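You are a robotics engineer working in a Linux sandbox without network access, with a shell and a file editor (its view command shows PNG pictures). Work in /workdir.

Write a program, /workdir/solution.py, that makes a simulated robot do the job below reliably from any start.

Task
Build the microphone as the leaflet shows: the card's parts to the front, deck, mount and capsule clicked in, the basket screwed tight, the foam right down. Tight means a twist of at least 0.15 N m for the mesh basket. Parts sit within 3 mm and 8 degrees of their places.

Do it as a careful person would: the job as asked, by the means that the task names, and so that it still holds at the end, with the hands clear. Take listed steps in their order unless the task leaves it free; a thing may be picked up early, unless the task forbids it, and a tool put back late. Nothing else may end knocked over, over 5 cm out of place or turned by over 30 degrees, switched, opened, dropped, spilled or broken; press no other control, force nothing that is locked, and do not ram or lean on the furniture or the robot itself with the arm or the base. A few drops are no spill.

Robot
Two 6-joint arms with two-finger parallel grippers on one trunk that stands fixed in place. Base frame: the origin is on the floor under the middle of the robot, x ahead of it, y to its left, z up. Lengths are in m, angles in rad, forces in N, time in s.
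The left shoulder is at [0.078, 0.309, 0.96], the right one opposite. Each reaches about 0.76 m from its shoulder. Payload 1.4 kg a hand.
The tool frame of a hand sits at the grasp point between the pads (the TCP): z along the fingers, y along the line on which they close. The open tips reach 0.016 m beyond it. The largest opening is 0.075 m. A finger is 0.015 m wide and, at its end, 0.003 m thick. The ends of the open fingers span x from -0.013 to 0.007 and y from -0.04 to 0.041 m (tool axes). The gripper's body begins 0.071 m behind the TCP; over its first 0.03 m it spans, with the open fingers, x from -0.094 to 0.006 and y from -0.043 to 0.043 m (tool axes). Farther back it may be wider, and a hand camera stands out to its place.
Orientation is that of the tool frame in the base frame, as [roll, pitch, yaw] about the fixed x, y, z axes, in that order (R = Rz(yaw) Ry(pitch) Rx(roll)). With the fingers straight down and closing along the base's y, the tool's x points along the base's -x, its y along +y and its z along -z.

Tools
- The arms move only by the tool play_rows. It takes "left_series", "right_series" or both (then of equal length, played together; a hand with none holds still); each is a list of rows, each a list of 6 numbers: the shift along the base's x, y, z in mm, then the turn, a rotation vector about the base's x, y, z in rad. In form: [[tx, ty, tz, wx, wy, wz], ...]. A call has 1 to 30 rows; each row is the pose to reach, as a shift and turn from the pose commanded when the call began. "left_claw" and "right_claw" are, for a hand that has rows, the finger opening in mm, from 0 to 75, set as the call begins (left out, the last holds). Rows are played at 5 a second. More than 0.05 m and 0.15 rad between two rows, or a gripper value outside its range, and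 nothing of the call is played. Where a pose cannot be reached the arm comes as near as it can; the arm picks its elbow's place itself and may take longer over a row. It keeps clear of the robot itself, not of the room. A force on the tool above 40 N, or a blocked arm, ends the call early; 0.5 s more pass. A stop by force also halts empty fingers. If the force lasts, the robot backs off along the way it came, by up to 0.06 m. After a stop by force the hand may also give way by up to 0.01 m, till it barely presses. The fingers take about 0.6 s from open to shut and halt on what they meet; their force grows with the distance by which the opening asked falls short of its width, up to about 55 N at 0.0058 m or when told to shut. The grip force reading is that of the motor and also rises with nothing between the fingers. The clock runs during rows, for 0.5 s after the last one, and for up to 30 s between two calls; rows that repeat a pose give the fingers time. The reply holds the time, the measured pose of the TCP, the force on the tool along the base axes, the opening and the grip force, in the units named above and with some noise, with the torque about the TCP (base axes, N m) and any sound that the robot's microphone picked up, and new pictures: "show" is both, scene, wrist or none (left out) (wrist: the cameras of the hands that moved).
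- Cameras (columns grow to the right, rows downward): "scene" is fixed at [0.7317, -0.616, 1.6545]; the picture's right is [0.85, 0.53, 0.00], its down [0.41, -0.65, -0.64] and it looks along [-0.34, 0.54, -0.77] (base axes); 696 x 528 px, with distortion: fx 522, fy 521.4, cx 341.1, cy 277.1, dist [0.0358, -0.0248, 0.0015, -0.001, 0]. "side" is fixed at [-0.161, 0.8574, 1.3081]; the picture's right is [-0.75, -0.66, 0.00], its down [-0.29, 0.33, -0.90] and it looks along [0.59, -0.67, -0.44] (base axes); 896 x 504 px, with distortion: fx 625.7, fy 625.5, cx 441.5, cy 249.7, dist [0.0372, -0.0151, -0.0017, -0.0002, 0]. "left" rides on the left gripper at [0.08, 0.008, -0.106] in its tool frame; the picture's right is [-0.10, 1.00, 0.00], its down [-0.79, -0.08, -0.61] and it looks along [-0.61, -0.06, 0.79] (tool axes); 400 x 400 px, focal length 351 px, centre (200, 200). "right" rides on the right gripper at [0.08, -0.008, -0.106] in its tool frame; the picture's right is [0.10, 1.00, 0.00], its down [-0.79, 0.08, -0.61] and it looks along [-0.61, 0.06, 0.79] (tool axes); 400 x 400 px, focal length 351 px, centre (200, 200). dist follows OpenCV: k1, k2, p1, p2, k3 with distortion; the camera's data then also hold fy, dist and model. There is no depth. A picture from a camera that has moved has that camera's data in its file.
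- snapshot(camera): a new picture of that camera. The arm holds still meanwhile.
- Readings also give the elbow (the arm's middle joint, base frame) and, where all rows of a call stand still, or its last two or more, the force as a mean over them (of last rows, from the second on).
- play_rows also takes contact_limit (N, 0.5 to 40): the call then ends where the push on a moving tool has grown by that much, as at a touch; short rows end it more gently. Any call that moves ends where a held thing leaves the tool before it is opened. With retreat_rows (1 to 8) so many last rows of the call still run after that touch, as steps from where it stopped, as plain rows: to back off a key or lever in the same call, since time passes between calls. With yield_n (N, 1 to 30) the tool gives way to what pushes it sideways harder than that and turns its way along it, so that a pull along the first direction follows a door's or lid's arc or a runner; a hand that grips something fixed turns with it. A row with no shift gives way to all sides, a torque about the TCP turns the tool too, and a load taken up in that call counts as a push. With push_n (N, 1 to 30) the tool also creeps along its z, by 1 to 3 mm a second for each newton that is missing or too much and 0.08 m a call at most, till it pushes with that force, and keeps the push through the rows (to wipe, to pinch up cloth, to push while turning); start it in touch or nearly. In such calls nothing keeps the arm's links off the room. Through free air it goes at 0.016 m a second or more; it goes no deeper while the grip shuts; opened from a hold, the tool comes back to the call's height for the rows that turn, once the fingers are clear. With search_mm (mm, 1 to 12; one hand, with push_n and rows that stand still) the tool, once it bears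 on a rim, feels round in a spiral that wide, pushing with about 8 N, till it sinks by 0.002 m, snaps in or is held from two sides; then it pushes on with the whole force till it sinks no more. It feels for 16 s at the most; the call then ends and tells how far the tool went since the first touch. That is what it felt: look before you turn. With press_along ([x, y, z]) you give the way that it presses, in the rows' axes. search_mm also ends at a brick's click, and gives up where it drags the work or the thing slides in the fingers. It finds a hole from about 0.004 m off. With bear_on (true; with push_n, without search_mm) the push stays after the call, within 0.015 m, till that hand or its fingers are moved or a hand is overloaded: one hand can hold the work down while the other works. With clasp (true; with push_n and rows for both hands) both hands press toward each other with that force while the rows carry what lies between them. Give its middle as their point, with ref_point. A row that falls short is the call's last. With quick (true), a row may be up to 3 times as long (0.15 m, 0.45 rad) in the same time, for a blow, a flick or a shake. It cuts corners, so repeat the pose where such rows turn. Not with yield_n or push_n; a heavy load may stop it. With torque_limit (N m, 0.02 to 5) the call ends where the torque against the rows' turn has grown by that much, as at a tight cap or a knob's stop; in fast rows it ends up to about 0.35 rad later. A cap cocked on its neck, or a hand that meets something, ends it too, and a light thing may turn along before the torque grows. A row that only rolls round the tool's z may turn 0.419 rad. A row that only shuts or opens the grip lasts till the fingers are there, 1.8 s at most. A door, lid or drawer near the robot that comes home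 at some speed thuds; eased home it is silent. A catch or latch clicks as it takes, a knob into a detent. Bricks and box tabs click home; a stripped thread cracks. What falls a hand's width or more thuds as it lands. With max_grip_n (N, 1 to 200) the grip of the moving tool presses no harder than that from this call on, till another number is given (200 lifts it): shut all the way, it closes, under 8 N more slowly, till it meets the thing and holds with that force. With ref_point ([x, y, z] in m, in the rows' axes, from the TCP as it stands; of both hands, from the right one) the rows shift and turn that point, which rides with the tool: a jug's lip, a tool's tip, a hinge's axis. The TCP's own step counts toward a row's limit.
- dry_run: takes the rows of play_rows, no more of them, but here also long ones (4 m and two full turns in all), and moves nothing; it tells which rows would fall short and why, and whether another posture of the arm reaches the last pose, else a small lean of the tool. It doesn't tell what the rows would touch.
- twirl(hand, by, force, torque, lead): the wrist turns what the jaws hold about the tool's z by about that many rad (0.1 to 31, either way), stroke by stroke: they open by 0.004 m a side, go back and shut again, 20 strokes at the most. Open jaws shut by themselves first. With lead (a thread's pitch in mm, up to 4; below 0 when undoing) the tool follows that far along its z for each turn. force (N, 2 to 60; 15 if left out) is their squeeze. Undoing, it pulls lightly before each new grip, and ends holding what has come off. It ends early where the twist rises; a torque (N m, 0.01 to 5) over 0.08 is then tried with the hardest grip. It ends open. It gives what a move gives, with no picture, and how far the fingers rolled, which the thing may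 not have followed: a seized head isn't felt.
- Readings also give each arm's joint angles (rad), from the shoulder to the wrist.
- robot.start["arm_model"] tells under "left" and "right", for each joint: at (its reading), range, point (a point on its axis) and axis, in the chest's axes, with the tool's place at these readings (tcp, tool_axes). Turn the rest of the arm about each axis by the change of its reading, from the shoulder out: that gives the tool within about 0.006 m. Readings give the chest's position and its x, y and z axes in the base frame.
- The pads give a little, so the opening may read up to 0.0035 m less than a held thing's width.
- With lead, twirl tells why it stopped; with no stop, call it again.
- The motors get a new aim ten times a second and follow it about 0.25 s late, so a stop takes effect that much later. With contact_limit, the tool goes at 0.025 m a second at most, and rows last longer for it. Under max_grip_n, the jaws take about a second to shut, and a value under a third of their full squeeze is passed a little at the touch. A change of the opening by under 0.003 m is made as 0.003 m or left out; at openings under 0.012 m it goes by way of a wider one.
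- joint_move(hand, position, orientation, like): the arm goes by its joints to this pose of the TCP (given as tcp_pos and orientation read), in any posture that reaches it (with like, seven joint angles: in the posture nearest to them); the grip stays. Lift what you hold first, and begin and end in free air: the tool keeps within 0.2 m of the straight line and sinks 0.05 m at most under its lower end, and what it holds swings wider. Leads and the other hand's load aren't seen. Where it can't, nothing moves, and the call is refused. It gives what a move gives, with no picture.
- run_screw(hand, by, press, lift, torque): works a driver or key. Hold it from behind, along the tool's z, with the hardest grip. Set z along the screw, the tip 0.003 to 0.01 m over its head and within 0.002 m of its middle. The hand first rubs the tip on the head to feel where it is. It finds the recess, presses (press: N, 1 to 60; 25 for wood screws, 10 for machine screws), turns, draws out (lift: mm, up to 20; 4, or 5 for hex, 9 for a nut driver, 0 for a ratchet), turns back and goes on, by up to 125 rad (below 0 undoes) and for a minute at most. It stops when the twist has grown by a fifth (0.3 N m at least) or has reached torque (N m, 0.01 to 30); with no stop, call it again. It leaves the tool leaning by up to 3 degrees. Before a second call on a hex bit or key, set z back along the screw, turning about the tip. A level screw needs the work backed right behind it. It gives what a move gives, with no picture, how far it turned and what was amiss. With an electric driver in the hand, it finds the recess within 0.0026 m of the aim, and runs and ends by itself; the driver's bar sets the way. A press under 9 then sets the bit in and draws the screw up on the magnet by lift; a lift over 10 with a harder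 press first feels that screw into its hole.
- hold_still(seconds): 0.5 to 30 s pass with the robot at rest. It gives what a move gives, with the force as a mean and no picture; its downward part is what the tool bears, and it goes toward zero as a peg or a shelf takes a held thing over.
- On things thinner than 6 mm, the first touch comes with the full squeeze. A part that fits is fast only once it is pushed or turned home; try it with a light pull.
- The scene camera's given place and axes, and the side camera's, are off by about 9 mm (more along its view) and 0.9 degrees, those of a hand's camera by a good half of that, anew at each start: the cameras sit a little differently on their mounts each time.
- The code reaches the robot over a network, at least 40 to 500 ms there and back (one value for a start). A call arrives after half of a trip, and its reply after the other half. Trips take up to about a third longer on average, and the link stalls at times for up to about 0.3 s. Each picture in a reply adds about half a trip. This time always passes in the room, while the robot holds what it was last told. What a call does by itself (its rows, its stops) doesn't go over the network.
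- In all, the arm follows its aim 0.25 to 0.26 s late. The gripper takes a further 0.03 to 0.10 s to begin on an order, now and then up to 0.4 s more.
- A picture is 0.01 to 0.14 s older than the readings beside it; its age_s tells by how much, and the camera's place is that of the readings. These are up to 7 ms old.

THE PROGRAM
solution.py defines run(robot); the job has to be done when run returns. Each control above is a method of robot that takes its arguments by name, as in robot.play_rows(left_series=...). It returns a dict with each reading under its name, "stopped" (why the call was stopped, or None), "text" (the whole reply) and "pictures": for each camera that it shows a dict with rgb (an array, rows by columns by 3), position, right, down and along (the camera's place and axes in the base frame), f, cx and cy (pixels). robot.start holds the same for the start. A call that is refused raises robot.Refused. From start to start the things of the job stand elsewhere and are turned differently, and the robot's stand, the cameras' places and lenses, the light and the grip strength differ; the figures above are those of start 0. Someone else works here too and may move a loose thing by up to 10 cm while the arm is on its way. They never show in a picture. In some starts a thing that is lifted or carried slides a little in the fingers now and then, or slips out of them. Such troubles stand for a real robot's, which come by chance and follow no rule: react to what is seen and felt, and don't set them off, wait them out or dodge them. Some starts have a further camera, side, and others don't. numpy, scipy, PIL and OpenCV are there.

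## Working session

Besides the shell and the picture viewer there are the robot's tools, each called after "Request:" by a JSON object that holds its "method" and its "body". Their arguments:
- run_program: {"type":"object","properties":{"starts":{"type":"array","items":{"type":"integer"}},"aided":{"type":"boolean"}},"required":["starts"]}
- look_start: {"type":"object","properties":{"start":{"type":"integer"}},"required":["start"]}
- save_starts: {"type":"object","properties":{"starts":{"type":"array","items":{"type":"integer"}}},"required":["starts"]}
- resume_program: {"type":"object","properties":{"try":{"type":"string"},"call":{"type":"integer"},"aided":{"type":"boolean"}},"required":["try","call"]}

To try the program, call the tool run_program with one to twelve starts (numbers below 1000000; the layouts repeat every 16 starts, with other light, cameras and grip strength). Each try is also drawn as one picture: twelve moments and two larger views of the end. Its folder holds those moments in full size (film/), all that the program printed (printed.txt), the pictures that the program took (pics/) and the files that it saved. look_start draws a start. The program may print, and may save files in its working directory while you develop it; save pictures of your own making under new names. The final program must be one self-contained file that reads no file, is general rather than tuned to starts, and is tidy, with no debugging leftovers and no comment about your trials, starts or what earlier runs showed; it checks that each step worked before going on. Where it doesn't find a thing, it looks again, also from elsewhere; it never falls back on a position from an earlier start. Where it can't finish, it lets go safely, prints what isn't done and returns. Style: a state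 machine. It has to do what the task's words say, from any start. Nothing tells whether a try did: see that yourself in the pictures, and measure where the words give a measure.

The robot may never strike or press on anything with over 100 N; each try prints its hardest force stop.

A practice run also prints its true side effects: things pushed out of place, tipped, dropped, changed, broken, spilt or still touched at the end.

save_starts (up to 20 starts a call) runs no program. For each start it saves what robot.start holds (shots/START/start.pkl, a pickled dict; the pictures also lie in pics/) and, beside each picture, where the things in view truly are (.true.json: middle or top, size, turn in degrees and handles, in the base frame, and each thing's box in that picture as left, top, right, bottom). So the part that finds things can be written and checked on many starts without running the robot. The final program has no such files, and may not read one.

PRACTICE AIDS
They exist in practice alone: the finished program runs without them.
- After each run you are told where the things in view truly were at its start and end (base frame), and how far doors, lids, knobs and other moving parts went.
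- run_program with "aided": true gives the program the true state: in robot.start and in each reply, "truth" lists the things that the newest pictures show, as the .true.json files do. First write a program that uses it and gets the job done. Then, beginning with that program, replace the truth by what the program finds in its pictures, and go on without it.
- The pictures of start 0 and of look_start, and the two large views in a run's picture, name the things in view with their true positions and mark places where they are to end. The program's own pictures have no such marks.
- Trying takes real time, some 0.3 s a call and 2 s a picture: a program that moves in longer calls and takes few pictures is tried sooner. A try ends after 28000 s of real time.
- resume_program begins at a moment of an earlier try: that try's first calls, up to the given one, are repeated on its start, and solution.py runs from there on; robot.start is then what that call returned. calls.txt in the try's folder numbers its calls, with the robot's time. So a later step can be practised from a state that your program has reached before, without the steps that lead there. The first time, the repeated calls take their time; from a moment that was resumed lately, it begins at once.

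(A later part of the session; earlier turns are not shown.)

```bash
cd /workdir && cat src/m6_parts.py src/m7_bench.py src/m8_choose.py
```

```text
# ----------------------------------------------------------------------------- the kit

ALL_ROUND = np.arange(12) * np.pi / 6
ACROSS_WIDTH, ACROSS_FACES = np.array([0.5, -0.5]) * np.pi, np.array([0, np.pi])
TIP_HALF = 0.0068


def hold_poses(azimuth, tilt, along, height):
    """Tool poses with the middle of the fingertips at a height, and so far beyond the part's axis."""
    axes = tool_axes(azimuth, tilt)
    tips = np.stack(np.broadcast_arrays(along * np.cos(azimuth), along * np.sin(azimuth), height), -1)
    return frame(tips - axes[..., 2] * FINGER_TIP, axes)


def hold_rows(width, azimuth, tilt, along, height, penalty):
    return [(pose, width / 1e3, abs(t), penalty) for pose, t in zip(hold_poses(azimuth, tilt, along, height), tilt)]


def from_above(width, azimuths, floor, overlap, penalty=0.0):
    """Holds whose fingers come down to a floor and cover so much of the part above it; lengths in mm."""
    azimuth, tilt = grid(azimuths, np.radians(np.arange(-30, 51, 10)))
    along = overlap / 2e3 * np.tan(tilt - 0.3)
    return hold_rows(width, azimuth, tilt, along, floor / 1e3 + TIP_HALF * np.abs(np.sin(tilt)), penalty)


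def from_aside(width, azimuths, height, past, penalty=0.0, sides=(-1, 1)):
    """Holds whose fingers reach so far past the part's axis at a height; lengths in mm."""
    azimuth, side, tilt = grid(azimuths, sides, np.radians(np.arange(50, 111, 10)))
    along = side * (past / 1e3 - TIP_HALF * np.abs(np.cos(tilt)))
    return hold_rows(width, azimuth, side * tilt, along, np.full(len(tilt), height / 1e3), penalty)


def post(radius, low, high, pose=np.eye(4)):
    return Block(pose @ frame(Z * (low + high) / 2e3), np.array([radius, radius, (high - low) / 2]) / 1e3, True)


def brick(x, y, z):
    limits = np.array([(-a, a) if np.isscalar(a) else a for a in (x, y, z)]) / 1e3
    return box_between(limits[:, 0], limits[:, 1])


def lying(height, axis=X, angle=np.pi / 2, middle=0.0):
    """The pose of a part that is tipped over, with its point at z = middle so high above the ground; in mm."""
    return frame(Z * height / 1e3, about(axis, angle)) @ frame(-Z * middle / 1e3)


class Part:
    """One part of the microphone: how it looks, how to hold it and where it belongs.

    It sits on its base at the height seat. It meets its guide when entry above that, and stays in the
    guide by itself when engaged above that; all three in mm. turns lists the poses that leave it unchanged.
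    """

    def __init__(self, name, shape, hull, holds, turns, rests, base=None, seat=0, entry=0, engaged=0, squeeze=25,
                 weight=0):
        self.name, self.shape, self.hull, self.turns, self.rests = name, shape, hull, np.array(turns), rests
        self.holds, self.widths, self.tilts, self.penalties = map(np.array, zip(*holds))
        self.base, self.squeeze, self.weight = base, squeeze, weight
        self.seat, self.entry, self.engaged = seat / 1e3, entry / 1e3, engaged / 1e3
        self.skin = np.vstack([block.skin() for block in hull])
        self.pose = None

    def home(self):
        return self.base.pose @ frame(Z * self.seat)

    def balls(self, pose):
        return np.c_[transform(pose, self.skin), np.zeros(len(self.skin))]


def kit():
    """The parts in the leaflet's order."""
    standing, half_turns, all_turns = np.eye(4), turned(Z, ACROSS_FACES), turned(Z, ALL_ROUND)
    foot = Part("foot", FOOT, [post(56, 0, 11.6), post(23, 11.6, 53), brick((13.5, 18.4), 4.4, (53, 128)),
                               brick((-18.4, -13.5), 4.4, (53, 128))],
                from_above(36.8, ACROSS_WIDTH, 98, 24), [standing], [standing], squeeze=55, weight=12)
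    card = Part("card", CARD, [brick(16, 1.2, (0, 66)), brick(9.6, (-12.4, 0), (6, 42))],
                from_above(2.4, ACROSS_FACES, 52, 12) + from_above(32, ACROSS_WIDTH, 42, 20, 0.5)
                + [hold for height in (8, 15, 22, 30, 37, 44)
                   for hold in from_aside(32, ACROSS_WIDTH, height, min(7, 14.8 - height / 4.1), abs(height - 37) / 40)],
                [standing], [lying(8, X, np.radians(104), 38)], foot, 54, 74, 57, 20)
    tube = Part("tube", TUBE, [post(23, 0, 80)],
                from_above(45.8, ALL_ROUND, 54, 24) + from_aside(45.8, ALL_ROUND, 56, 12),
                [*all_turns, *(all_turns @ frame(Z * 0.0797, about(X, np.pi)))], [standing, lying(23, middle=40)],
                foot, 48, 80, 0)
    deck = Part("deck", DECK, [post(23, 0, 15.2), post(19.6, 15.2, 21.6)], from_above(45.6, ALL_ROUND, 8, 8),
                half_turns, [standing], tube, 74, 6, 2, 55)
    mount = Part("mount", MOUNT, [brick(8, 5.5, (0, 29))],
                 from_above(16, ACROSS_WIDTH, 16, 12) + from_above(11, ACROSS_FACES, 16, 12)
                 + from_aside(16, ACROSS_WIDTH, 21, 3.7) + from_aside(11, ACROSS_FACES, 21, 6),
                 half_turns, [standing, lying(5.5, middle=15)], deck, 10, 12, 6, 50)
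    capsule = Part("capsule", CAPSULE, [post(16, -4.8, 4.8, frame(Z * 0.0273, about(X, np.pi / 2))), brick(7, 4.7, (0, 13))],
                   from_above(32, ACROSS_WIDTH, 19, 16) + from_above(9.6, ACROSS_FACES, 24, 16, 0.5)
                   + from_aside(32, ACROSS_WIDTH, 27, 3),
                   half_turns, [lying(4.8, middle=22)], mount, 21, 8, 4, 40)
    basket = Part("basket", BASKET, [post(23, 0, 70)],
                  from_above(45, ALL_ROUND, 40, 20) + from_aside(45, ALL_ROUND, 42, 12),
                  all_turns, [standing, lying(23, middle=35)], deck, 16, 59, 7)
    foam = Part("foam", FOAM, [post(29, 0, 64)],
                from_above(57.6, ALL_ROUND, 30, 20) + from_aside(57.6, ALL_ROUND, 35, 14),
                all_turns, [standing, lying(29, middle=32)], basket, 16, 54, 45, 0)
    return [foot, card, tube, deck, mount, capsule, basket, foam]


# ----------------------------------------------------------------------------- the bench

UNSEEN_ROOM = [TABLE_TOP, box_between((0.29, -1, 0), (1.2, 1, 0.9)), box_between((0.38, 0.15, 0), (1.2, 1, 1.03))]
BOARD_HULL = [brick(100, 280, (-50, 0)), brick(6.6, 21, (0, 24.5)).moved(frame(RACK_PLACE)),
              brick(9, 12, (0, 11.6)).moved(frame(HOLDER_PLACE))]
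AT_REST = np.array([0.004, 0.004, 0.0004, 0.004, 0.004, 0.08])
IN_HAND = np.array([0.003, 0.0005, 0.003, 0.03, 0.08, 0.03])
IN_PLACE = np.array([0.0003, 0.0003, 0.0004, 0.004, 0.004, 0.01])
SEATING = np.array([0.0007, 0.0007, 0.004, 0.03, 0.03, 0.03])
FOOT_SLIDE = np.array([0.002, 0.002, 0.0002, 0.002, 0.002, 0.03])


class Bench:
    """What is known about the things on the bench, kept up to date from the hands' cameras."""

    def __init__(self, rig):
        self.rig = rig
        self.tint = {hand: MAT_COLOUR for hand in HANDS}
        self.board = None
        self.furniture = UNSEEN_ROOM
        self.parts = kit()
        self.foot = self.parts[0]
        self.built = [self.foot]

    def holder(self, part):
        return next((arm for arm in self.rig.arms.values() if arm.held is part), None)

    def standing(self, without=()):
        """The parts whose places are known and that no hand holds."""
        return [p for p in self.parts if p.pose is not None and p not in without and not self.holder(p)]

    def blocks(self, without=()):
        return self.furniture + [block.moved(part.pose) for part in self.standing(without) for block in part.hull]

    @staticmethod
    def load(arm):
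        return arm.held.balls(arm.grip) if arm.held else None

    def body(self, arm, q=None):
        """Balls that cover an arm with what it holds."""
        balls = [finger_balls(arm.opening)[::4], finger_balls(WIDE_OPEN)[::3], hand_balls(arm)]
        balls += [self.load(arm)] * bool(arm.held)
        return placed_balls(arm, arm.joints() if q is None else q, np.vstack(balls))

    def space(self, arm, without=()):
        return Space(arm, self.blocks(without), self.body(self.rig.other(arm)), load=self.load(arm))

    def fixtures(self):
        return [fixed(self.board, BOARD), fixed(self.board @ frame(RACK_PLACE), RACK),
                fixed(self.board @ frame(HOLDER_PLACE), HOLDER)]

    def views(self, *arms):
        """New views from these arms, and the stances of both."""
        pictures = self.rig.photograph(*arms)
        stances = {arm: Stance(arm) for arm in self.rig.arms.values()}
        return [View(stances[arm], pictures[arm.hand], self.tint[arm.hand]) for arm in arms], stances

    def placings(self, stances, spreads):
        """Every part as a thing to fit: in a hand, on the foot, or at rest; spreads gives their freedom."""
        foot_shift = Unknown(FOOT_SLIDE)
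        things = {}
        for part in self.parts:
            arm = self.holder(part)
            if arm:
                things[part] = stances[arm].carrying(lambda x, grip=arm.grip: small_motion(x) @ grip,
                                                     [Unknown(spreads.get(part, IN_HAND))], part.shape)
            elif part.pose is not None:
                own = loose(part.pose, part.shape, spreads.get(part, IN_PLACE * (part is not self.foot)),
                            pivot=part.shape.centre)
                things[part] = own if part not in self.built else Placed(
                    lambda x, y, place=own.place, foot=self.foot.pose: nudged(foot, x) @ inverse(foot) @ place(y),
                    [foot_shift, *own.unknowns], part.shape)
        return things

    def examine(self, arms, parts, spreads=None, stages=(14, 7, 4, 2.5)):
        """Look from these arms and correct the poses of these parts. Returns how well each one matched."""
        views, stances = self.views(*arms)
        things = self.placings(stances, spreads or {})
        board, *fixtures = self.fixtures()
        fingers = {arm: stance.fingers() for arm, stance in stances.items()}
        matched = [things[part] for part in parts]
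        hiding = fixtures + [thing for part, thing in things.items() if part not in parts]
        sights = [(view, [board, *matched, *fingers[arm], *(fingers[self.rig.other(arm)] if len(arms) > 1 else ())],
                   hiding + ([] if len(arms) > 1 else fingers[self.rig.other(arm)])) for arm, view in zip(arms, views)]
        unknowns = [u for thing in (*(stances[arm] for arm in arms), *matched) for u in thing.unknowns]
        fit = Fit(sights, unknowns, stages)
        for arm in arms:
            arm.trim = small_motion(stances[arm].unknowns[1].value)
        for part, thing in things.items():
            arm = self.holder(part)
            if arm:
                arm.grip = rigid(inverse(stances[arm].pose()) @ thing.pose())
            else:
                part.pose = rigid(thing.pose())
        self.last = fit, sights
        return {part: fit.agreement(things[part]) for part in parts}


# ----------------------------------------------------------------------------- choosing holds

LOOKING_OPENING, SPARE_OPENING, RELEASE_OPENING = 0.018, 0.007, 0.008
STANDOFF, LIFT, HOVER = 0.05, 0.04, 0.012
STROKE_STEP, STROKE_OPENING = 0.1, 0.014
STEEPEST_PUSH = np.radians(31)


def backed_off(tools, distance):
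    """Tool poses drawn away from a part, half upward and half backward."""
    return shifted(tools, unit(Z - tools[..., :3, 2]) * distance)


class Transfer:
    """An arm, one of a part's holds, and where the part goes with it: to a pose, or home by one of its turns."""

    def __init__(self, arm, part, hold, cost, goal=None, turn=np.eye(4), through=False):
        self.arm, self.part, self.cost, self.goal, self.turn, self.through = arm, part, cost, goal, turn, through
        self.hold, self.width, self.tilt = turn @ part.holds[hold], part.widths[hold], part.tilts[hold]


class Chooser:
    """Finds the arm and the hold for a part's next move."""

    def __init__(self, bench, part):
        self.bench, self.part = bench, part
        self.arms = list(bench.rig.arms.values())
        self.blocks = bench.blocks([part])

    def _rate(self, arm, stages, wanted):
        """What it costs to pass through the stages, each a table of tool poses by hold with the fingers' play."""
        solved = [arm.solve(tools) for tools, _ in stages]
        room = np.min([room for _, room in solved], 0)
        usable = wanted & (room > 0.08)
        gap = np.full(room.shape, 0.02)
        for (q, _), (_, play) in zip(solved, stages):
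            for width in np.unique(self.part.widths):
                rows = usable & (self.part.widths == width)
                if rows.any():
                    space = Space(arm, self.blocks, opening=min(width + play, WIDE_OPEN))
                    gap[rows] = np.minimum(gap[rows], space.clearance(q[rows]))
            usable &= gap > 0.0008
        return np.where(usable, 0.12 / np.maximum(room, 0.08) + 0.002 / (np.abs(gap) + 0.002), np.inf)

    def resting(self, arm, poses, wanted=True):
        """Costs of taking the part up from these poses, or of putting it down there, by pose and hold."""
        tools = poses[:, None] @ self.part.holds
        stages = [(tools, SPARE_OPENING), (backed_off(tools, 0.012), SPARE_OPENING),
                  (backed_off(tools, 0.028), SPARE_OPENING), (backed_off(tools, STANDOFF), LOOKING_OPENING),
                  (shifted(tools, Z * LIFT), 0)]
        return self._rate(arm, stages, wanted) + self.part.penalties + 0.5 * (1 + tools[..., 2, 2])

    def homing(self, arm, wanted=True):
        """Costs of bringing the part to its home, by turn and hold, and which of them can press it right in."""
        part = self.part
        tools = (part.home() @ part.turns)[:, None] @ part.holds
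        lean = np.arccos(np.clip(-tools[..., 2, 2], -1, 1))
        upright = wanted & ((part.turns[:, None] @ part.holds)[..., 2, 3] > part.shape.centre[2] - 0.012)
        costs = []
        for rise, allowed in ((0, upright & (lean < STEEPEST_PUSH)), (part.engaged, upright)):
            low = shifted(tools, Z * rise)
            stages = [(low, 0), (low, RELEASE_OPENING), (backed_off(low, 0.04), RELEASE_OPENING),
                      (shifted(tools, Z * (part.entry + HOVER)), 0)]
            costs.append(self._rate(arm, stages, allowed) + 1.5 * np.minimum(lean, 0.8) ** 2)
        through = np.isfinite(costs[0])
        return np.where(through, costs[0], costs[1] + 3), through

    def straight_home(self, pose):
        best = None
        for arm in self.arms:
            taking = self.resting(arm, pose[None])[0]
            costs, through = self.homing(arm, np.isfinite(taking))
            turn, hold = np.unravel_index((costs + taking).argmin(), costs.shape)
            cost = costs[turn, hold] + taking[hold]
            if cost < (best.cost if best else np.inf):
                best = Transfer(arm, self.part, hold, cost, turn=self.part.turns[turn], through=through[turn, hold])
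        return best

    def to_one_of(self, poses, costs):
        """The cheapest way to put the part down in one of these poses, which have costs of their own."""
        best = None
        for arm in self.arms:
            taking = self.resting(arm, self.part.pose[None])[0]
            total = self.resting(arm, poses, np.isfinite(taking) & np.isfinite(costs)[:, None]) + taking + costs[:, None]
            goal, hold = np.unravel_index(total.argmin(), total.shape)
            if total[goal, hold] < (best.cost if best else np.inf):
                best = Transfer(arm, self.part, hold, total[goal, hold], poses[goal])
        return best

    def room_at(self, poses):
        """How far the part would stay from the things round it, in each of these poses on the mat."""
        points = transform(poses, self.part.skin)
        raised = np.maximum(points, [-1, -1, MAT + 0.004])
        return np.min([block.distance(raised).min(-1) for block in self.blocks if block.top() > MAT + 0.003], 0)

    def spots(self, poses):
        """The poses, each moved to a few places on the mat that are well apart and have room for it."""
        x, y = grid(np.linspace(-0.06, 0.06, 5), np.linspace(-0.24, 0.24, 25))
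        places = frame(transform(self.bench.board, np.c_[x, y, 0 * x]))
        chosen = []
        for pose in poses:
            options = places @ pose
            corners = transform(inverse(self.bench.board) @ options, self.part.skin)
            merit = np.minimum(self.room_at(options), 0.04) - 0.05 * norm(places[:, :2, 3] - (0.35, 0))
            merit[(self.room_at(options) < 0.012) | (np.abs(corners[..., :2]) > MAT_HALF).any((1, 2))] = -np.inf
            for _ in range(8):
                if np.isfinite(merit.max()):
                    chosen.append(options[merit.argmax()])
                    merit[norm(options[:, :3, 3] - chosen[-1][:3, 3]) < 0.05] = -np.inf
        return np.reshape(chosen, (-1, 4, 4))

    def by_way_of_the_mat(self):
        """A move to a pose on the mat from which the part can go straight home."""
        part = self.part
        yaws = [ALL_ROUND[:1 if rest[2, 2] > 0.9 and len(part.turns) > 2 else None] for rest in part.rests]
        poses = self.spots(np.vstack([turned(Z, yaw) @ rest for yaw, rest in zip(yaws, part.rests)]))
        onward = np.full(len(poses), np.inf)
        for arm in self.arms if len(poses) else ():
            homing = self.homing(arm)[0].min(0)
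            onward = np.minimum(onward, (self.resting(arm, poses, np.isfinite(homing)) + homing).min(1))
        return self.to_one_of(poses, onward) if np.isfinite(onward).any() else None

    def screwing_stroke(self):
        """The arm and the tool poses, relative to the part, for the longest clockwise stroke round it."""
        part, best = self.part, (0.5, None, None)
        for arm, tilt in itertools.product(self.arms, np.radians(np.arange(15, 41, 5))):
            azimuths = heading(part.pose[:3, 3] - SHOULDER[arm.hand]) + np.arange(12, -13, -1) * STROKE_STEP
            tilts = np.full(len(azimuths), tilt)
            holds = frame(ORIGIN, part.pose[:3, :3].T) @ hold_poses(azimuths, tilts, 0.013 * np.tan(tilts - 0.2), 0.027)
            q, room = arm.solve(part.pose @ holds)
            usable = (room > 0.1) & (Space(arm, self.blocks, opening=part.widths[0] + STROKE_OPENING).clearance(q) > 0.01)
            run = max((list(run) for good, run in itertools.groupby(range(len(q)), usable.__getitem__) if good),
                      key=len, default=[])
            best = max(best, (len(run) * STROKE_STEP - 1.3 * tilt + 0.6, arm, holds[run]), key=lambda option: option[0])
        return best[1:]

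    def foot_move(self, yaw):
        """A move of the foot toward a yaw on the board and the place that both arms reach best; None if it is there."""
        foot, board = self.part, self.bench.board

        def drawback(poses):
            far = norm(poses[..., None, :2, 3] - np.array([SHOULDER[hand][:2] for hand in HANDS]))
            askew = np.abs(wrapped(heading((inverse(board) @ poses)[..., :2, 0]) - yaw))
            return 25 * far.max(-1) + 10 * far.min(-1) + 4 * askew + 25 * np.maximum(0.03 - self.room_at(poses), 0)

        x, y = grid(np.linspace(-0.035, 0.035, 6), np.linspace(-0.08, 0.08, 11))
        places = board @ frame(np.c_[x, y, 0 * x], about(Z, yaw))
        places = places[self.room_at(places) > 0.009]
        if not len(places):
            return None
        places = places[np.argsort(drawback(places))[:12]]
        poses = (places[:, None] @ turned(Z, np.radians(np.arange(-120, 121, 15)))).reshape(-1, 4, 4)
        gains = drawback(foot.pose) - drawback(poses)
        return self.to_one_of(poses, np.where(gains > 0.8, -gains, np.inf))
```

```bash
cd /workdir && cat src/m9_hands.py dev/aid.py dev/log.py dev/e8.py
```

```text
# ----------------------------------------------------------------------------- handling

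SOFT_GRIP = 0.0035
PARKED = {hand: frame((0.24, 0.38 * np.sign(SHOULDER[hand][1]), 1.0), tool_axes(0, 0.1)) for hand in HANDS}


class Hands:
    """The things that the arms can do with a part."""

    def __init__(self, bench):
        self.bench, self.rig = bench, bench.rig

    def go(self, arm, q, without=(), clear_way=True):
        """Move by a free route; the other arm makes way if it has to."""
        route = self.bench.space(arm, without).route(arm.joints(), q)
        if route is None and clear_way:
            self.park(self.rig.other(arm))
            route = self.bench.space(arm, without).route(arm.joints(), q)
        if route is None:
            raise Trouble("there is no free route")
        if self.rig.follow(arm, sampled(route, 0.025 if arm.held else 0.04)):
            raise Trouble("a move was stopped")

    def reach(self, arm, pose):
        q, room = arm.solve(pose)
        if room < 0:
            raise Trouble("a pose is out of reach")
        self.go(arm, q)

    def park(self, arm):
        q = arm.solve(PARKED[arm.hand])[0]
        if travel(arm.joints(), q) > 0.03:
            self.go(arm, q, clear_way=False)

    def watch(self, arm, point, poses):
        """Bring the other hand's camera to see a point from aside, clear of this arm at these poses."""
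        watcher = self.rig.other(arm)
        q, sight = camera_poses(watcher, point, (0.17, 0.3), (200, 150), 5000)
        eyes = (watcher.pose(q) @ watcher.camera_seat())[:, :3, 3]
        bodies = [self.bench.body(arm, arm.solve(pose)[0]) for pose in poses]
        other = tuple(np.concatenate(part) for part in zip(*bodies))
        own_sight = unit((point - transform(poses[0], arm.camera_seat()[:3, 3]))[:2])
        cost = (8 * norm(eyes - point) + 2.5 * (unit(sight[:, :2]) @ own_sight) ** 2 + 4 * (sight[:, 2] + 0.42) ** 2
                + 0.5 * travel(watcher.joints(), q))
        order = np.argsort(cost)
        order = order[Space(watcher, self.bench.blocks(), other).clearance(q[order]) > 0.028]
        if not len(order):
            raise Trouble("the other hand finds no place to look from")
        self.go(watcher, q[order[0]], clear_way=False)
        return watcher

    def take(self, move):
        """Grip a part with the hold chosen for a move."""
        arm, part = move.arm, move.part
        part.pose = part.pose @ inverse(move.turn)
        self.rig.grip(arm, move.width + LOOKING_OPENING)
        self.reach(arm, backed_off(part.pose @ move.hold, STANDOFF))
        seated = part in self.bench.built and part is not self.bench.foot
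        print('seen', self.bench.examine([arm], [part], {part: SEATING if seated else AT_REST})[part])
        tool = part.pose @ move.hold
        q = arm.solve(backed_off(tool, np.array([[0], [0.015]])))[0]
        spares = np.array([LOOKING_OPENING, 0.014, 0.01, SPARE_OPENING])
        gaps = np.array([Space(arm, self.bench.blocks([part]), opening=min(move.width + spare, WIDE_OPEN)).clearance(q).min()
                         for spare in spares])
        spare = spares[np.argmax(gaps >= np.minimum(0.3 * spares, gaps[-1] - 0.0003))]
        self.rig.grip(arm, move.width + spare)
        self.rig.glide(arm, backed_off(tool, 0.018))
        self.rig.settle(arm, backed_off(tool, 0.016), Z * 0.01, 0.001)
        self.rig.glide(arm, backed_off(tool, 0.001), 0.004)
        print('spare', spare, 'settled', self.rig.settle(arm, tool, Z * 0.01, 0.0008) * 1e3)
        grip = inverse(arm.pose()) @ part.pose
        self.rig.grip(arm, 0 if part.squeeze else move.width - SOFT_GRIP, part.squeeze or 200)
        print('width', arm.opening, move.width)
        if abs(arm.opening - move.width + 0.001) > 0.004:
            raise Trouble(f"the fingers missed the {part.name}")
        arm.held, arm.grip = part, shifted(grip, -Y * transform(grip, move.hold[:3, 3])[1])

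    def lift(self, arm, height=LIFT):
        arm.burden = arm.held.weight
        if self.rig.glide(arm, shifted(arm.pose(), Z * height), 0.006, free=False):
            raise Trouble("a move was stopped")

    def let_go(self, arm, play=RELEASE_OPENING):
        part = arm.held
        self.rig.relax(arm)
        part.pose = arm.pose() @ arm.grip
        self.rig.grip(arm, arm.opening + play + 0.001)
        arm.held = None
        self.withdraw(arm)

    def withdraw(self, arm, distance=0.04):
        """Draw the open fingers away from what lies between them."""
        pose = arm.pose()
        for way in (Z - pose[:3, 2], Z - 3 * pose[:3, 2], -pose[:3, 2], Z):
            if arm.solve(shifted(pose, unit(way) * distance))[1] > 0:
                return self.rig.glide(arm, shifted(pose, unit(way) * distance), 0.007)

    def put(self, arm, pose):
        """Set the held part down."""
        part = arm.held
        self.reach(arm, shifted(pose @ inverse(arm.grip), Z * 0.025))
        print('over', difference(arm.pose() @ arm.grip, pose) * 1e3, arm.force)
        if part is not self.bench.foot:
            print('held', self.bench.examine([arm], [part])[part])
        tool = pose @ inverse(arm.grip)
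        self.rig.glide(arm, shifted(tool, Z * 0.008), 0.005)
        self.rig.settle(arm, shifted(tool, Z * 0.006), arm.grip[:3, 3], 0.002, 3)
        self.rig.glide(arm, shifted(tool, -Z * 0.003), 0.002, free=False)
        self.let_go(arm)
        part.pose = frame((*part.pose[:2, 3], pose[2, 3]), pose[:3, :3])

    @staticmethod
    def offset(arm):
        """Where the held part is, in the frame of its home."""
        return transform(inverse(arm.held.home()) @ arm.pose() @ arm.grip, ORIGIN)

    @staticmethod
    def tool_for(arm, rise):
        """The tool's pose that has the held part so far above its home."""
        return arm.held.home() @ frame(Z * rise) @ inverse(arm.grip)

    def look(self, arm, watcher, stages=(7, 4, 2.5)):
        """Measure the held part against the microphone with both cameras."""
        stack = [p for p in self.bench.built if p.name != "card"]
        seen = self.bench.examine([arm, watcher], [arm.held, *stack], stages=stages)
        print('  look', self.offset(arm) * 1e3, rotation_vector((inverse(arm.held.home()) @ arm.pose() @ arm.grip)[:3, :3]) * 57.3, *[f'{a:.2f}' for a, n in seen.values()])

    def hover(self, arm, low):
        """Bring the held part over the microphone, and the other hand to watch it go down so low."""
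        part = arm.held
        hover, lowest = self.tool_for(arm, part.entry + HOVER), self.tool_for(arm, low)
        self.reach(arm, hover)
        watcher = self.watch(arm, transform(part.home(), Z * part.entry),
                             [hover, lowest, backed_off(lowest, 0.04), shifted(lowest, -Z * 0.04)])
        self.look(arm, watcher, (14, 7, 4, 2.5))
        return watcher

    @staticmethod
    def pitched(arm, q, rise):
        """Joint angles from which the held part is higher by the shoulder's pitch alone."""
        return q + np.multiply.outer(rise / jacobian(q, arm.grip[:3, 3])[2, 1], np.eye(6)[1])

    def align(self, arm, watcher, mouth):
        """Bring the held part to where the shoulder's pitch alone takes it into a mouth at that height."""
        def above(rise):
            return arm.pose(self.pitched(arm, arm.solve(self.tool_for(arm, mouth))[0], rise))

        self.rig.glide(arm, above(0.005), 0.004)
        for _ in range(4):
            self.rig.settle(arm, above(0.004), arm.grip[:3, 3], 0.0004, upright=0.25)
            self.look(arm, watcher)
            miss = difference(above(self.offset(arm)[2] - mouth) @ arm.grip, arm.pose() @ arm.grip)
            if norm(miss[:2]) < 0.0007 and norm(miss[3:]) < 0.035:
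                break

    def sink(self, arm, rise):
        """Lower the held part to a height without moving it aside."""
        drop = rise - self.offset(arm)[2]
        steps = np.linspace(0, drop, 3 + int(abs(drop) / 0.002))[1:]
        self.rig.follow(arm, self.pitched(arm, arm.joints(), steps), free=False)

    def enter(self, arm, watcher, mouth):
        """Get the held part into a mouth at that height."""
        for _ in range(4):
            self.align(arm, watcher, mouth)
            self.sink(arm, mouth - 0.006)
            for force in (0, 3, 6):
                if force:
                    self.press(arm, [force / 2, force])
                print('  enter', mouth * 1e3, force, self.offset(arm) * 1e3)
                if self.offset(arm)[2] < mouth - 0.0022 - 0.0002 * force:
                    return
            self.rig.relax(arm)
            self.sink(arm, mouth + 0.004)
        raise Trouble(f"the {arm.held.name} does not go in")

    def press(self, arm, forces):
        """Push the held part straight down with one force after another."""
        q = arm.joints()
        lever = arm.pose()[:3, :3] @ arm.grip[:3, 3]
        push = np.array([np.r_[-Z * force, np.cross(lever, -Z * force)] for force in forces])
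        return self.rig.follow(arm, [q] * len(forces), push)


NAMES={'foot':'microphone foot','card':'circuit card','tube':'body tube','deck':'capsule deck','mount':'capsule mount','capsule':'microphone capsule','basket':'mesh basket','foam':'foam hood'}
def true_pose(t,fix=np.eye(4)):
    h=t['size'][2];R=about(Z,np.radians(t['yaw']))@about(X,np.radians(t['tilt']))
    return fix@frame(t['centre'],R)@frame((0,.0057*(t['name']=='circuit card'),-h/2))
def open_view(camera, points):
    local = transform(inverse(camera), points)
    u, v = np.moveaxis(local[..., :2] / np.maximum(local[..., 2:], 1e-3) * 351 + 200, -1, 0)
    inside = (local[..., 2] > 0) & (np.abs(u - 200) < 180) & (v > 20)
    return inside & ((v < 150) | ((np.abs(u - 200) < 70) & (v < 290))), norm(local)
def aided_survey(bench,hands):
    rig=bench.rig;views=[];T=truth(rig.robot.start)
    def shot(arm):
        views.extend(bench.views(arm)[0]);T.update(truth(rig.reply))
    for arm in rig.arms.values(): rig.synchronise(arm)
    for arm in rig.arms.values(): hands.park(arm)
    for hand, t in (('right', (.45, .0)), ('left', (.45, -.12))):
        arm = rig.arms[hand]; s = np.sign(SHOULDER[hand][1])
        q, sight = camera_poses(arm, np.array([*t, MAT]), (0.42, 0.5), (200, 110), 6000)
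        cam = arm.pose(q) @ arm.camera_seat()
        cost = -(sight @ unit([.3, -s, -1.1])) * 3 + np.abs(cam[:, 2, 0]) + 10 * (bench.space(arm).clearance(q) < 0.03)
        hands.go(arm, q[cost.argmin()]);shot(arm)
        if hand == 'right': hands.park(arm)
    b=find_board(views)[0][:3,3]
    x, y = grid(np.linspace(-.13, .13, 9), np.linspace(-.39, .39, 27))
    cells = np.c_[x + b[0], y + b[1], 0 * x + .79];seen = np.zeros(len(cells))
    for hand in HANDS:
        arm = rig.arms[hand]; s = np.sign(SHOULDER[hand][1])
        q = np.vstack([camera_poses(arm, c, (0.27, 0.42), (200, 95), 300)[0] for c in cells[y * s > -.12][::7]])
        q = q[bench.space(arm).clearance(q) > 0.03]
        cam = arm.pose(q) @ arm.camera_seat()
        vis, dist = open_view(cam, cells)
        worth = vis * np.minimum(1, 0.34 / dist) ** 4 * (cam[:, 2, 3:] - .79 > .55 * dist) * np.where(y * s > -.05, 1, .3)
        for k in range(5):
            i = (worth @ 0.3 ** seen / 10 - travel(arm.joints(), q)).argmax()
            hands.go(arm, q[i]); seen += worth[i];shot(arm)
        hands.park(arm)
    board=loose(find_board(views)[0],BOARD,[.03,.03,0,0,0,.05])
    sights=[(v,[board,*v.stance.fingers()],[]) for v in views];U=[u for v in views for u in v.stance.unknowns]
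    Fit(sights,U+board.unknowns,(45,25,12,6,3))
    bench.board=board.pose()
    u,w=grid(np.arange(4,400,8),np.arange(4,LOWEST_ROW,8))
    for hand in HANDS:
        own=[s for s in sights if s[0].stance.arm.hand==hand]
        bench.tint[hand]=np.median(np.vstack([v.rgb[w,u][cast(v.rays(np.c_[u,w]),scene_in(v,th))[2]==1] for v,th,_ in own]),0)
        for v,_,_ in own: v.balance(bench.tint[hand])
    Fit(sights,U,(3,2.5)).learn(*(a.errors for a in rig.arms.values()))
    tb=T['microphone kit board'];bench.fix=bench.board@inverse(frame((*tb['centre'][:2],MAT),about(Z,np.radians(tb['yaw']+90))))
    for p in bench.parts: p.pose=true_pose(T[NAMES[p.name]],bench.fix)
    lf=T['microphone leaflet'];L=bench.fix@frame((*lf['centre'][:2],TABLE),about(Z,np.radians(lf['yaw']+90)))
    bench.furniture=[TABLE_TOP,*(b.moved(bench.board) for b in BOARD_HULL),brick((135,500),600,(-50,65)).moved(bench.board),brick(100,215,(0,270)).moved(L)]
def dump(bench,name):
    robot=bench.rig.robot;reply=bench.rig.reply;last=bench.__dict__.pop('last',None)
    P=bench.parts;A=bench.rig.arms
    pickle.dump(dict(calls=len(LOG),tint=bench.tint,board=bench.board,fix=getattr(bench,'fix',None),furniture=[(b.pose,b.half,b.round) for b in bench.furniture],poses=[p.pose for p in P],built=[P.index(p) for p in bench.built],
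      arms={h:dict({k:v for k,v in a.__dict__.items() if k not in('errors','held')},E=a.errors.__dict__,H=P.index(a.held) if a.held else None) for h,a in A.items()}),open(name+'.state','wb'))
    print('CHECKPOINT',name,len(LOG))
def restore(bench,s):
    P=bench.parts;bench.tint,bench.board,bench.fix=s['tint'],s['board'],s['fix'];bench.furniture=[Block(*b) for b in s['furniture']];bench.built=[P[i] for i in s['built']]
    for p,T in zip(P,s['poses']): p.pose=None if T is None else rigid(T)
    for h,a in bench.rig.arms.items():
        d=dict(s['arms'][h]);a.errors.__dict__.update(d.pop('E'));k=d.pop('H');a.held=None if k is None else P[k];a.__dict__.update(d)
_examine=Bench.examine
SHOT=[0]
def _drawn(self,arms,parts,*a,**k):
    r=_examine(self,arms,parts,*a,**k);fit,sights=self.last;ims=[]
    for view,_,_ in sights:
        im=cv2.resize((255*(view.rgb[...,::-1]/255.)**.7).astype(np.uint8),None,fx=2,fy=2,interpolation=cv2.INTER_CUBIC)
        for tr in fit.traces:
            if tr.view is view:
                loc=transform(inverse(view.camera.pose())@tr.thing.pose(),tr.points);ok=tr.support(loc,1.).max(1)>.12
                for p,o in zip(view.project(loc),ok): cv2.circle(im,tuple(np.round(((p+.5)*2-.5)*4).astype(int).tolist()),3,(0,255,0) if o else (255,0,255),-1,cv2.LINE_AA,2)
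        ims.append(cv2.rotate(im[:640],cv2.ROTATE_180))
    cv2.imwrite(f'ex{len(LOG):04d}.jpg',np.hstack(ims),[1,92]);return r
Bench.examine=_drawn
_arm_init=Arm.__init__
def _init(self,hand,reply):
    _arm_init(self,hand,reply if hand in (reply.get('pictures') or {}) else dict(reply,pictures={hand:dict(position=ORIGIN,right=X,down=Y,along=Z)}))
Arm.__init__=_init


import pickle, time
np.set_printoptions(precision=1, suppress=True, linewidth=170)
LOG = []
TAG = ['']
_call = Rig.call
def _logged(self, control, **arguments):
    r = _call(self, control, **arguments)
    LOG.append(dict(name=control, tag=TAG[0], args=arguments, reply=r,
                    arms={h: dict(motors=a.motors.copy(), command=a.command.copy(), errors=a.errors.value.copy()) for h, a in self.arms.items()}))
    if r['stopped']: print('STOP', len(LOG), TAG[0], r['stopped'])
    return r
Rig.call = _logged
def save_log(robot, **more):
    pickle.dump(dict(start=robot.start, log=LOG, **more), open('log.pkl', 'wb'))
def truth(r):
    t = r.get('truth') or []
    t = t['things'] if isinstance(t, dict) else t
    return {x['name']: x for x in t}


def sound(rig): return rig.reply.get('heard') or ''
def rel(bench,part):
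    T=truth(bench.rig.reply);n=NAMES[part.name]
    if n in T and NAMES['foot'] in T:
        a,b=T[n],T[NAMES['foot']];print('  TRUE',part.name,(np.array(a['centre'])-b['centre'])[:2]*1e3,'z',(np.array(a['foot_top_z'])-.769)*1e3,'yaw',a['yaw']-b['yaw'],a['tilt'],'foot',b['centre'],b['yaw'],{k:v for k,v in a.items() if k not in('name','centre','size','yaw','tilt','foot_top_z')})
def probe(hands,arm,low,top):
    rig=hands.rig;part=arm.held;out=[]
    r=hands.offset(arm)[2]
    while r>low-.003:
        r-=.003 if r<low+.008 else min(.012,r-low-.005)
        rig.glide(arm,hands.tool_for(arm,r),.004,free=False);o=hands.offset(arm)*1e3;out.append(f'{r*1e3:.0f}:{o[2]:.1f}({o[0]:.1f},{o[1]:.1f}){sound(rig)}')
        if o[2]-r*1e3>7: break
    print('  down',' '.join(out));out=[]
    for f in range(3,top+1,3):
        st=hands.press(arm,[f-1.5,f]);o=hands.offset(arm)*1e3;out.append(f'{f}N:{o[2]:.1f}({o[0]:.1f},{o[1]:.1f}){sound(rig)}{st or ""}')
        if sound(rig) or st: break
    rig.relax(arm);print('  push',' '.join(out),'relaxed',hands.offset(arm)*1e3)
def spun(T,axis,a): return frame(axis)@turned(Z,a)@frame(-axis)@T
def screw(bench,hands,arm,watcher):
    rig=bench.rig;part=arm.held;axis=part.home()[:3,3];T0=arm.pose()
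    A=np.arange(-2.5,2.51,.05);q,room=arm.solve(spun(T0,axis,A));ok=(room>.1)&(bench.space(arm,bench.parts).clearance(q)>.02)
    lo=hi=50
    while lo>0 and ok[lo-1]: lo-=1
    while hi<100 and ok[hi+1]: hi+=1
    lo,hi=A[lo],A[hi];print('stroke range',lo,hi);lo=max(lo,-1.2);hi=min(hi,1.2);a=0;total=0
    yaw=lambda:heading((arm.pose()[:3,:3]@T0[:3,:3].T)[:2,0])
    rig.grip(arm,0,14)
    for stroke in range(8):
        out=[]
        while a>lo+.05:
            b=max(lo,a-.4);dz=arm.pose()[2,3]-T0[2,3];P=shifted(spun(T0,axis,np.linspace(a,b,5)[1:]),Z*dz)
            lever=axis-P[:,:3,3];st=rig.follow(arm,arm.solve(P)[0],np.c_[np.tile(-Z*5,(4,1)),np.cross(lever,-Z*5)]);total+=a-b;a=b
            short=yaw()-a;out.append(f'{total:.1f}:s{short*1e3:.0f},t{arm.torque[2]*100:.0f},z{hands.offset(arm)[2]*1e3:.1f}{sound(rig)}{st or ""}')
            if short>.03 or st: break
        print(' ',' '.join(out));bench.views(watcher);rel(bench,part)
        if short>.03 or st: break
        rig.relax(arm);dz=arm.pose()[2,3]-T0[2,3];rig.grip(arm,.058)
        rig.follow(arm,arm.solve(shifted(spun(T0,axis,np.linspace(a,hi,20)[1:]),Z*dz))[0]);a=hi;rig.settle(arm,shifted(spun(T0,axis,a),Z*dz),tolerance=.0015,tries=2);rig.grip(arm,0,14);a=yaw()
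        arm.grip=inverse(arm.pose())@spun(shifted(T0,Z*dz),axis,a)@G0[0]
    dump(bench,'screwed')
G0=[None]
def run(robot):
    rig=Rig(robot);bench=Bench(rig);hands=Hands(bench);foot=bench.foot
    try:
        if STATE: restore(bench,STATE)
        else: aided_survey(bench,hands);dump(bench,'survey')
        while len(bench.built)==1 and (plan:=Chooser(bench,foot).foot_move(np.pi/2*(-1 if bench.parts[1].pose[2,2]>.9 else 1))):
            hands.park(rig.other(plan.arm))
            hands.take(plan);z=plan.arm.pose()[2,3];hands.lift(plan.arm,.03);print('lifted',(plan.arm.pose()[2,3]-z)*1e3,plan.arm.force)
            hands.put(plan.arm,plan.goal)
            print(bench.examine([plan.arm],[foot],{foot:AT_REST},(25,14,7,4,2.5))[foot],difference(foot.pose,plan.goal)*1e3)
            dump(bench,'foot')
        for part in bench.parts[len(bench.built):]:
            plan=Chooser(bench,part).straight_home(part.pose)
            if not plan:
                plan=Chooser(bench,part).by_way_of_the_mat();print('VIA',part.name,plan.arm.hand,np.degrees(plan.tilt))
                hands.park(rig.other(plan.arm));hands.take(plan);hands.lift(plan.arm);hands.put(plan.arm,plan.goal);plan=Chooser(bench,part).straight_home(part.pose)
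            arm=plan.arm;print('==',part.name,arm.hand,np.degrees(plan.tilt),plan.width,plan.through)
            hands.park(rig.other(arm));hands.take(plan);hands.lift(arm)
            low=0 if plan.through else part.engaged
            watcher=hands.hover(arm,low);dump(bench,part.name+'_hover');hands.enter(arm,watcher,part.entry)
            if part.name=='basket': hands.align(arm,watcher,.008);low=0
            probe(hands,arm,low,{'card':0,'tube':3,'foam':15,'basket':3}.get(part.name,30))
            stack=[p for p in bench.built if p.name!='card']
            bench.examine([arm,watcher],[part,*stack]);print('  seen',hands.offset(arm)*1e3);rel(bench,part)
            if part.name=='basket': dump(bench,'basket_on');G0[0]=arm.grip;screw(bench,hands,arm,watcher)
            hands.let_go(arm);bench.built.append(part)
            if part.name=='card':
                part.pose=part.home()
            r=bench.examine([arm,watcher],[part,*stack],{part:SEATING});print('  after',difference(part.pose,part.home())*1e3,'%.2f %d'%r[part]);rel(bench,part)
            dump(bench,part.name)
        for arm in rig.arms.values(): hands.park(arm)
    finally:
        save_log(robot)
```

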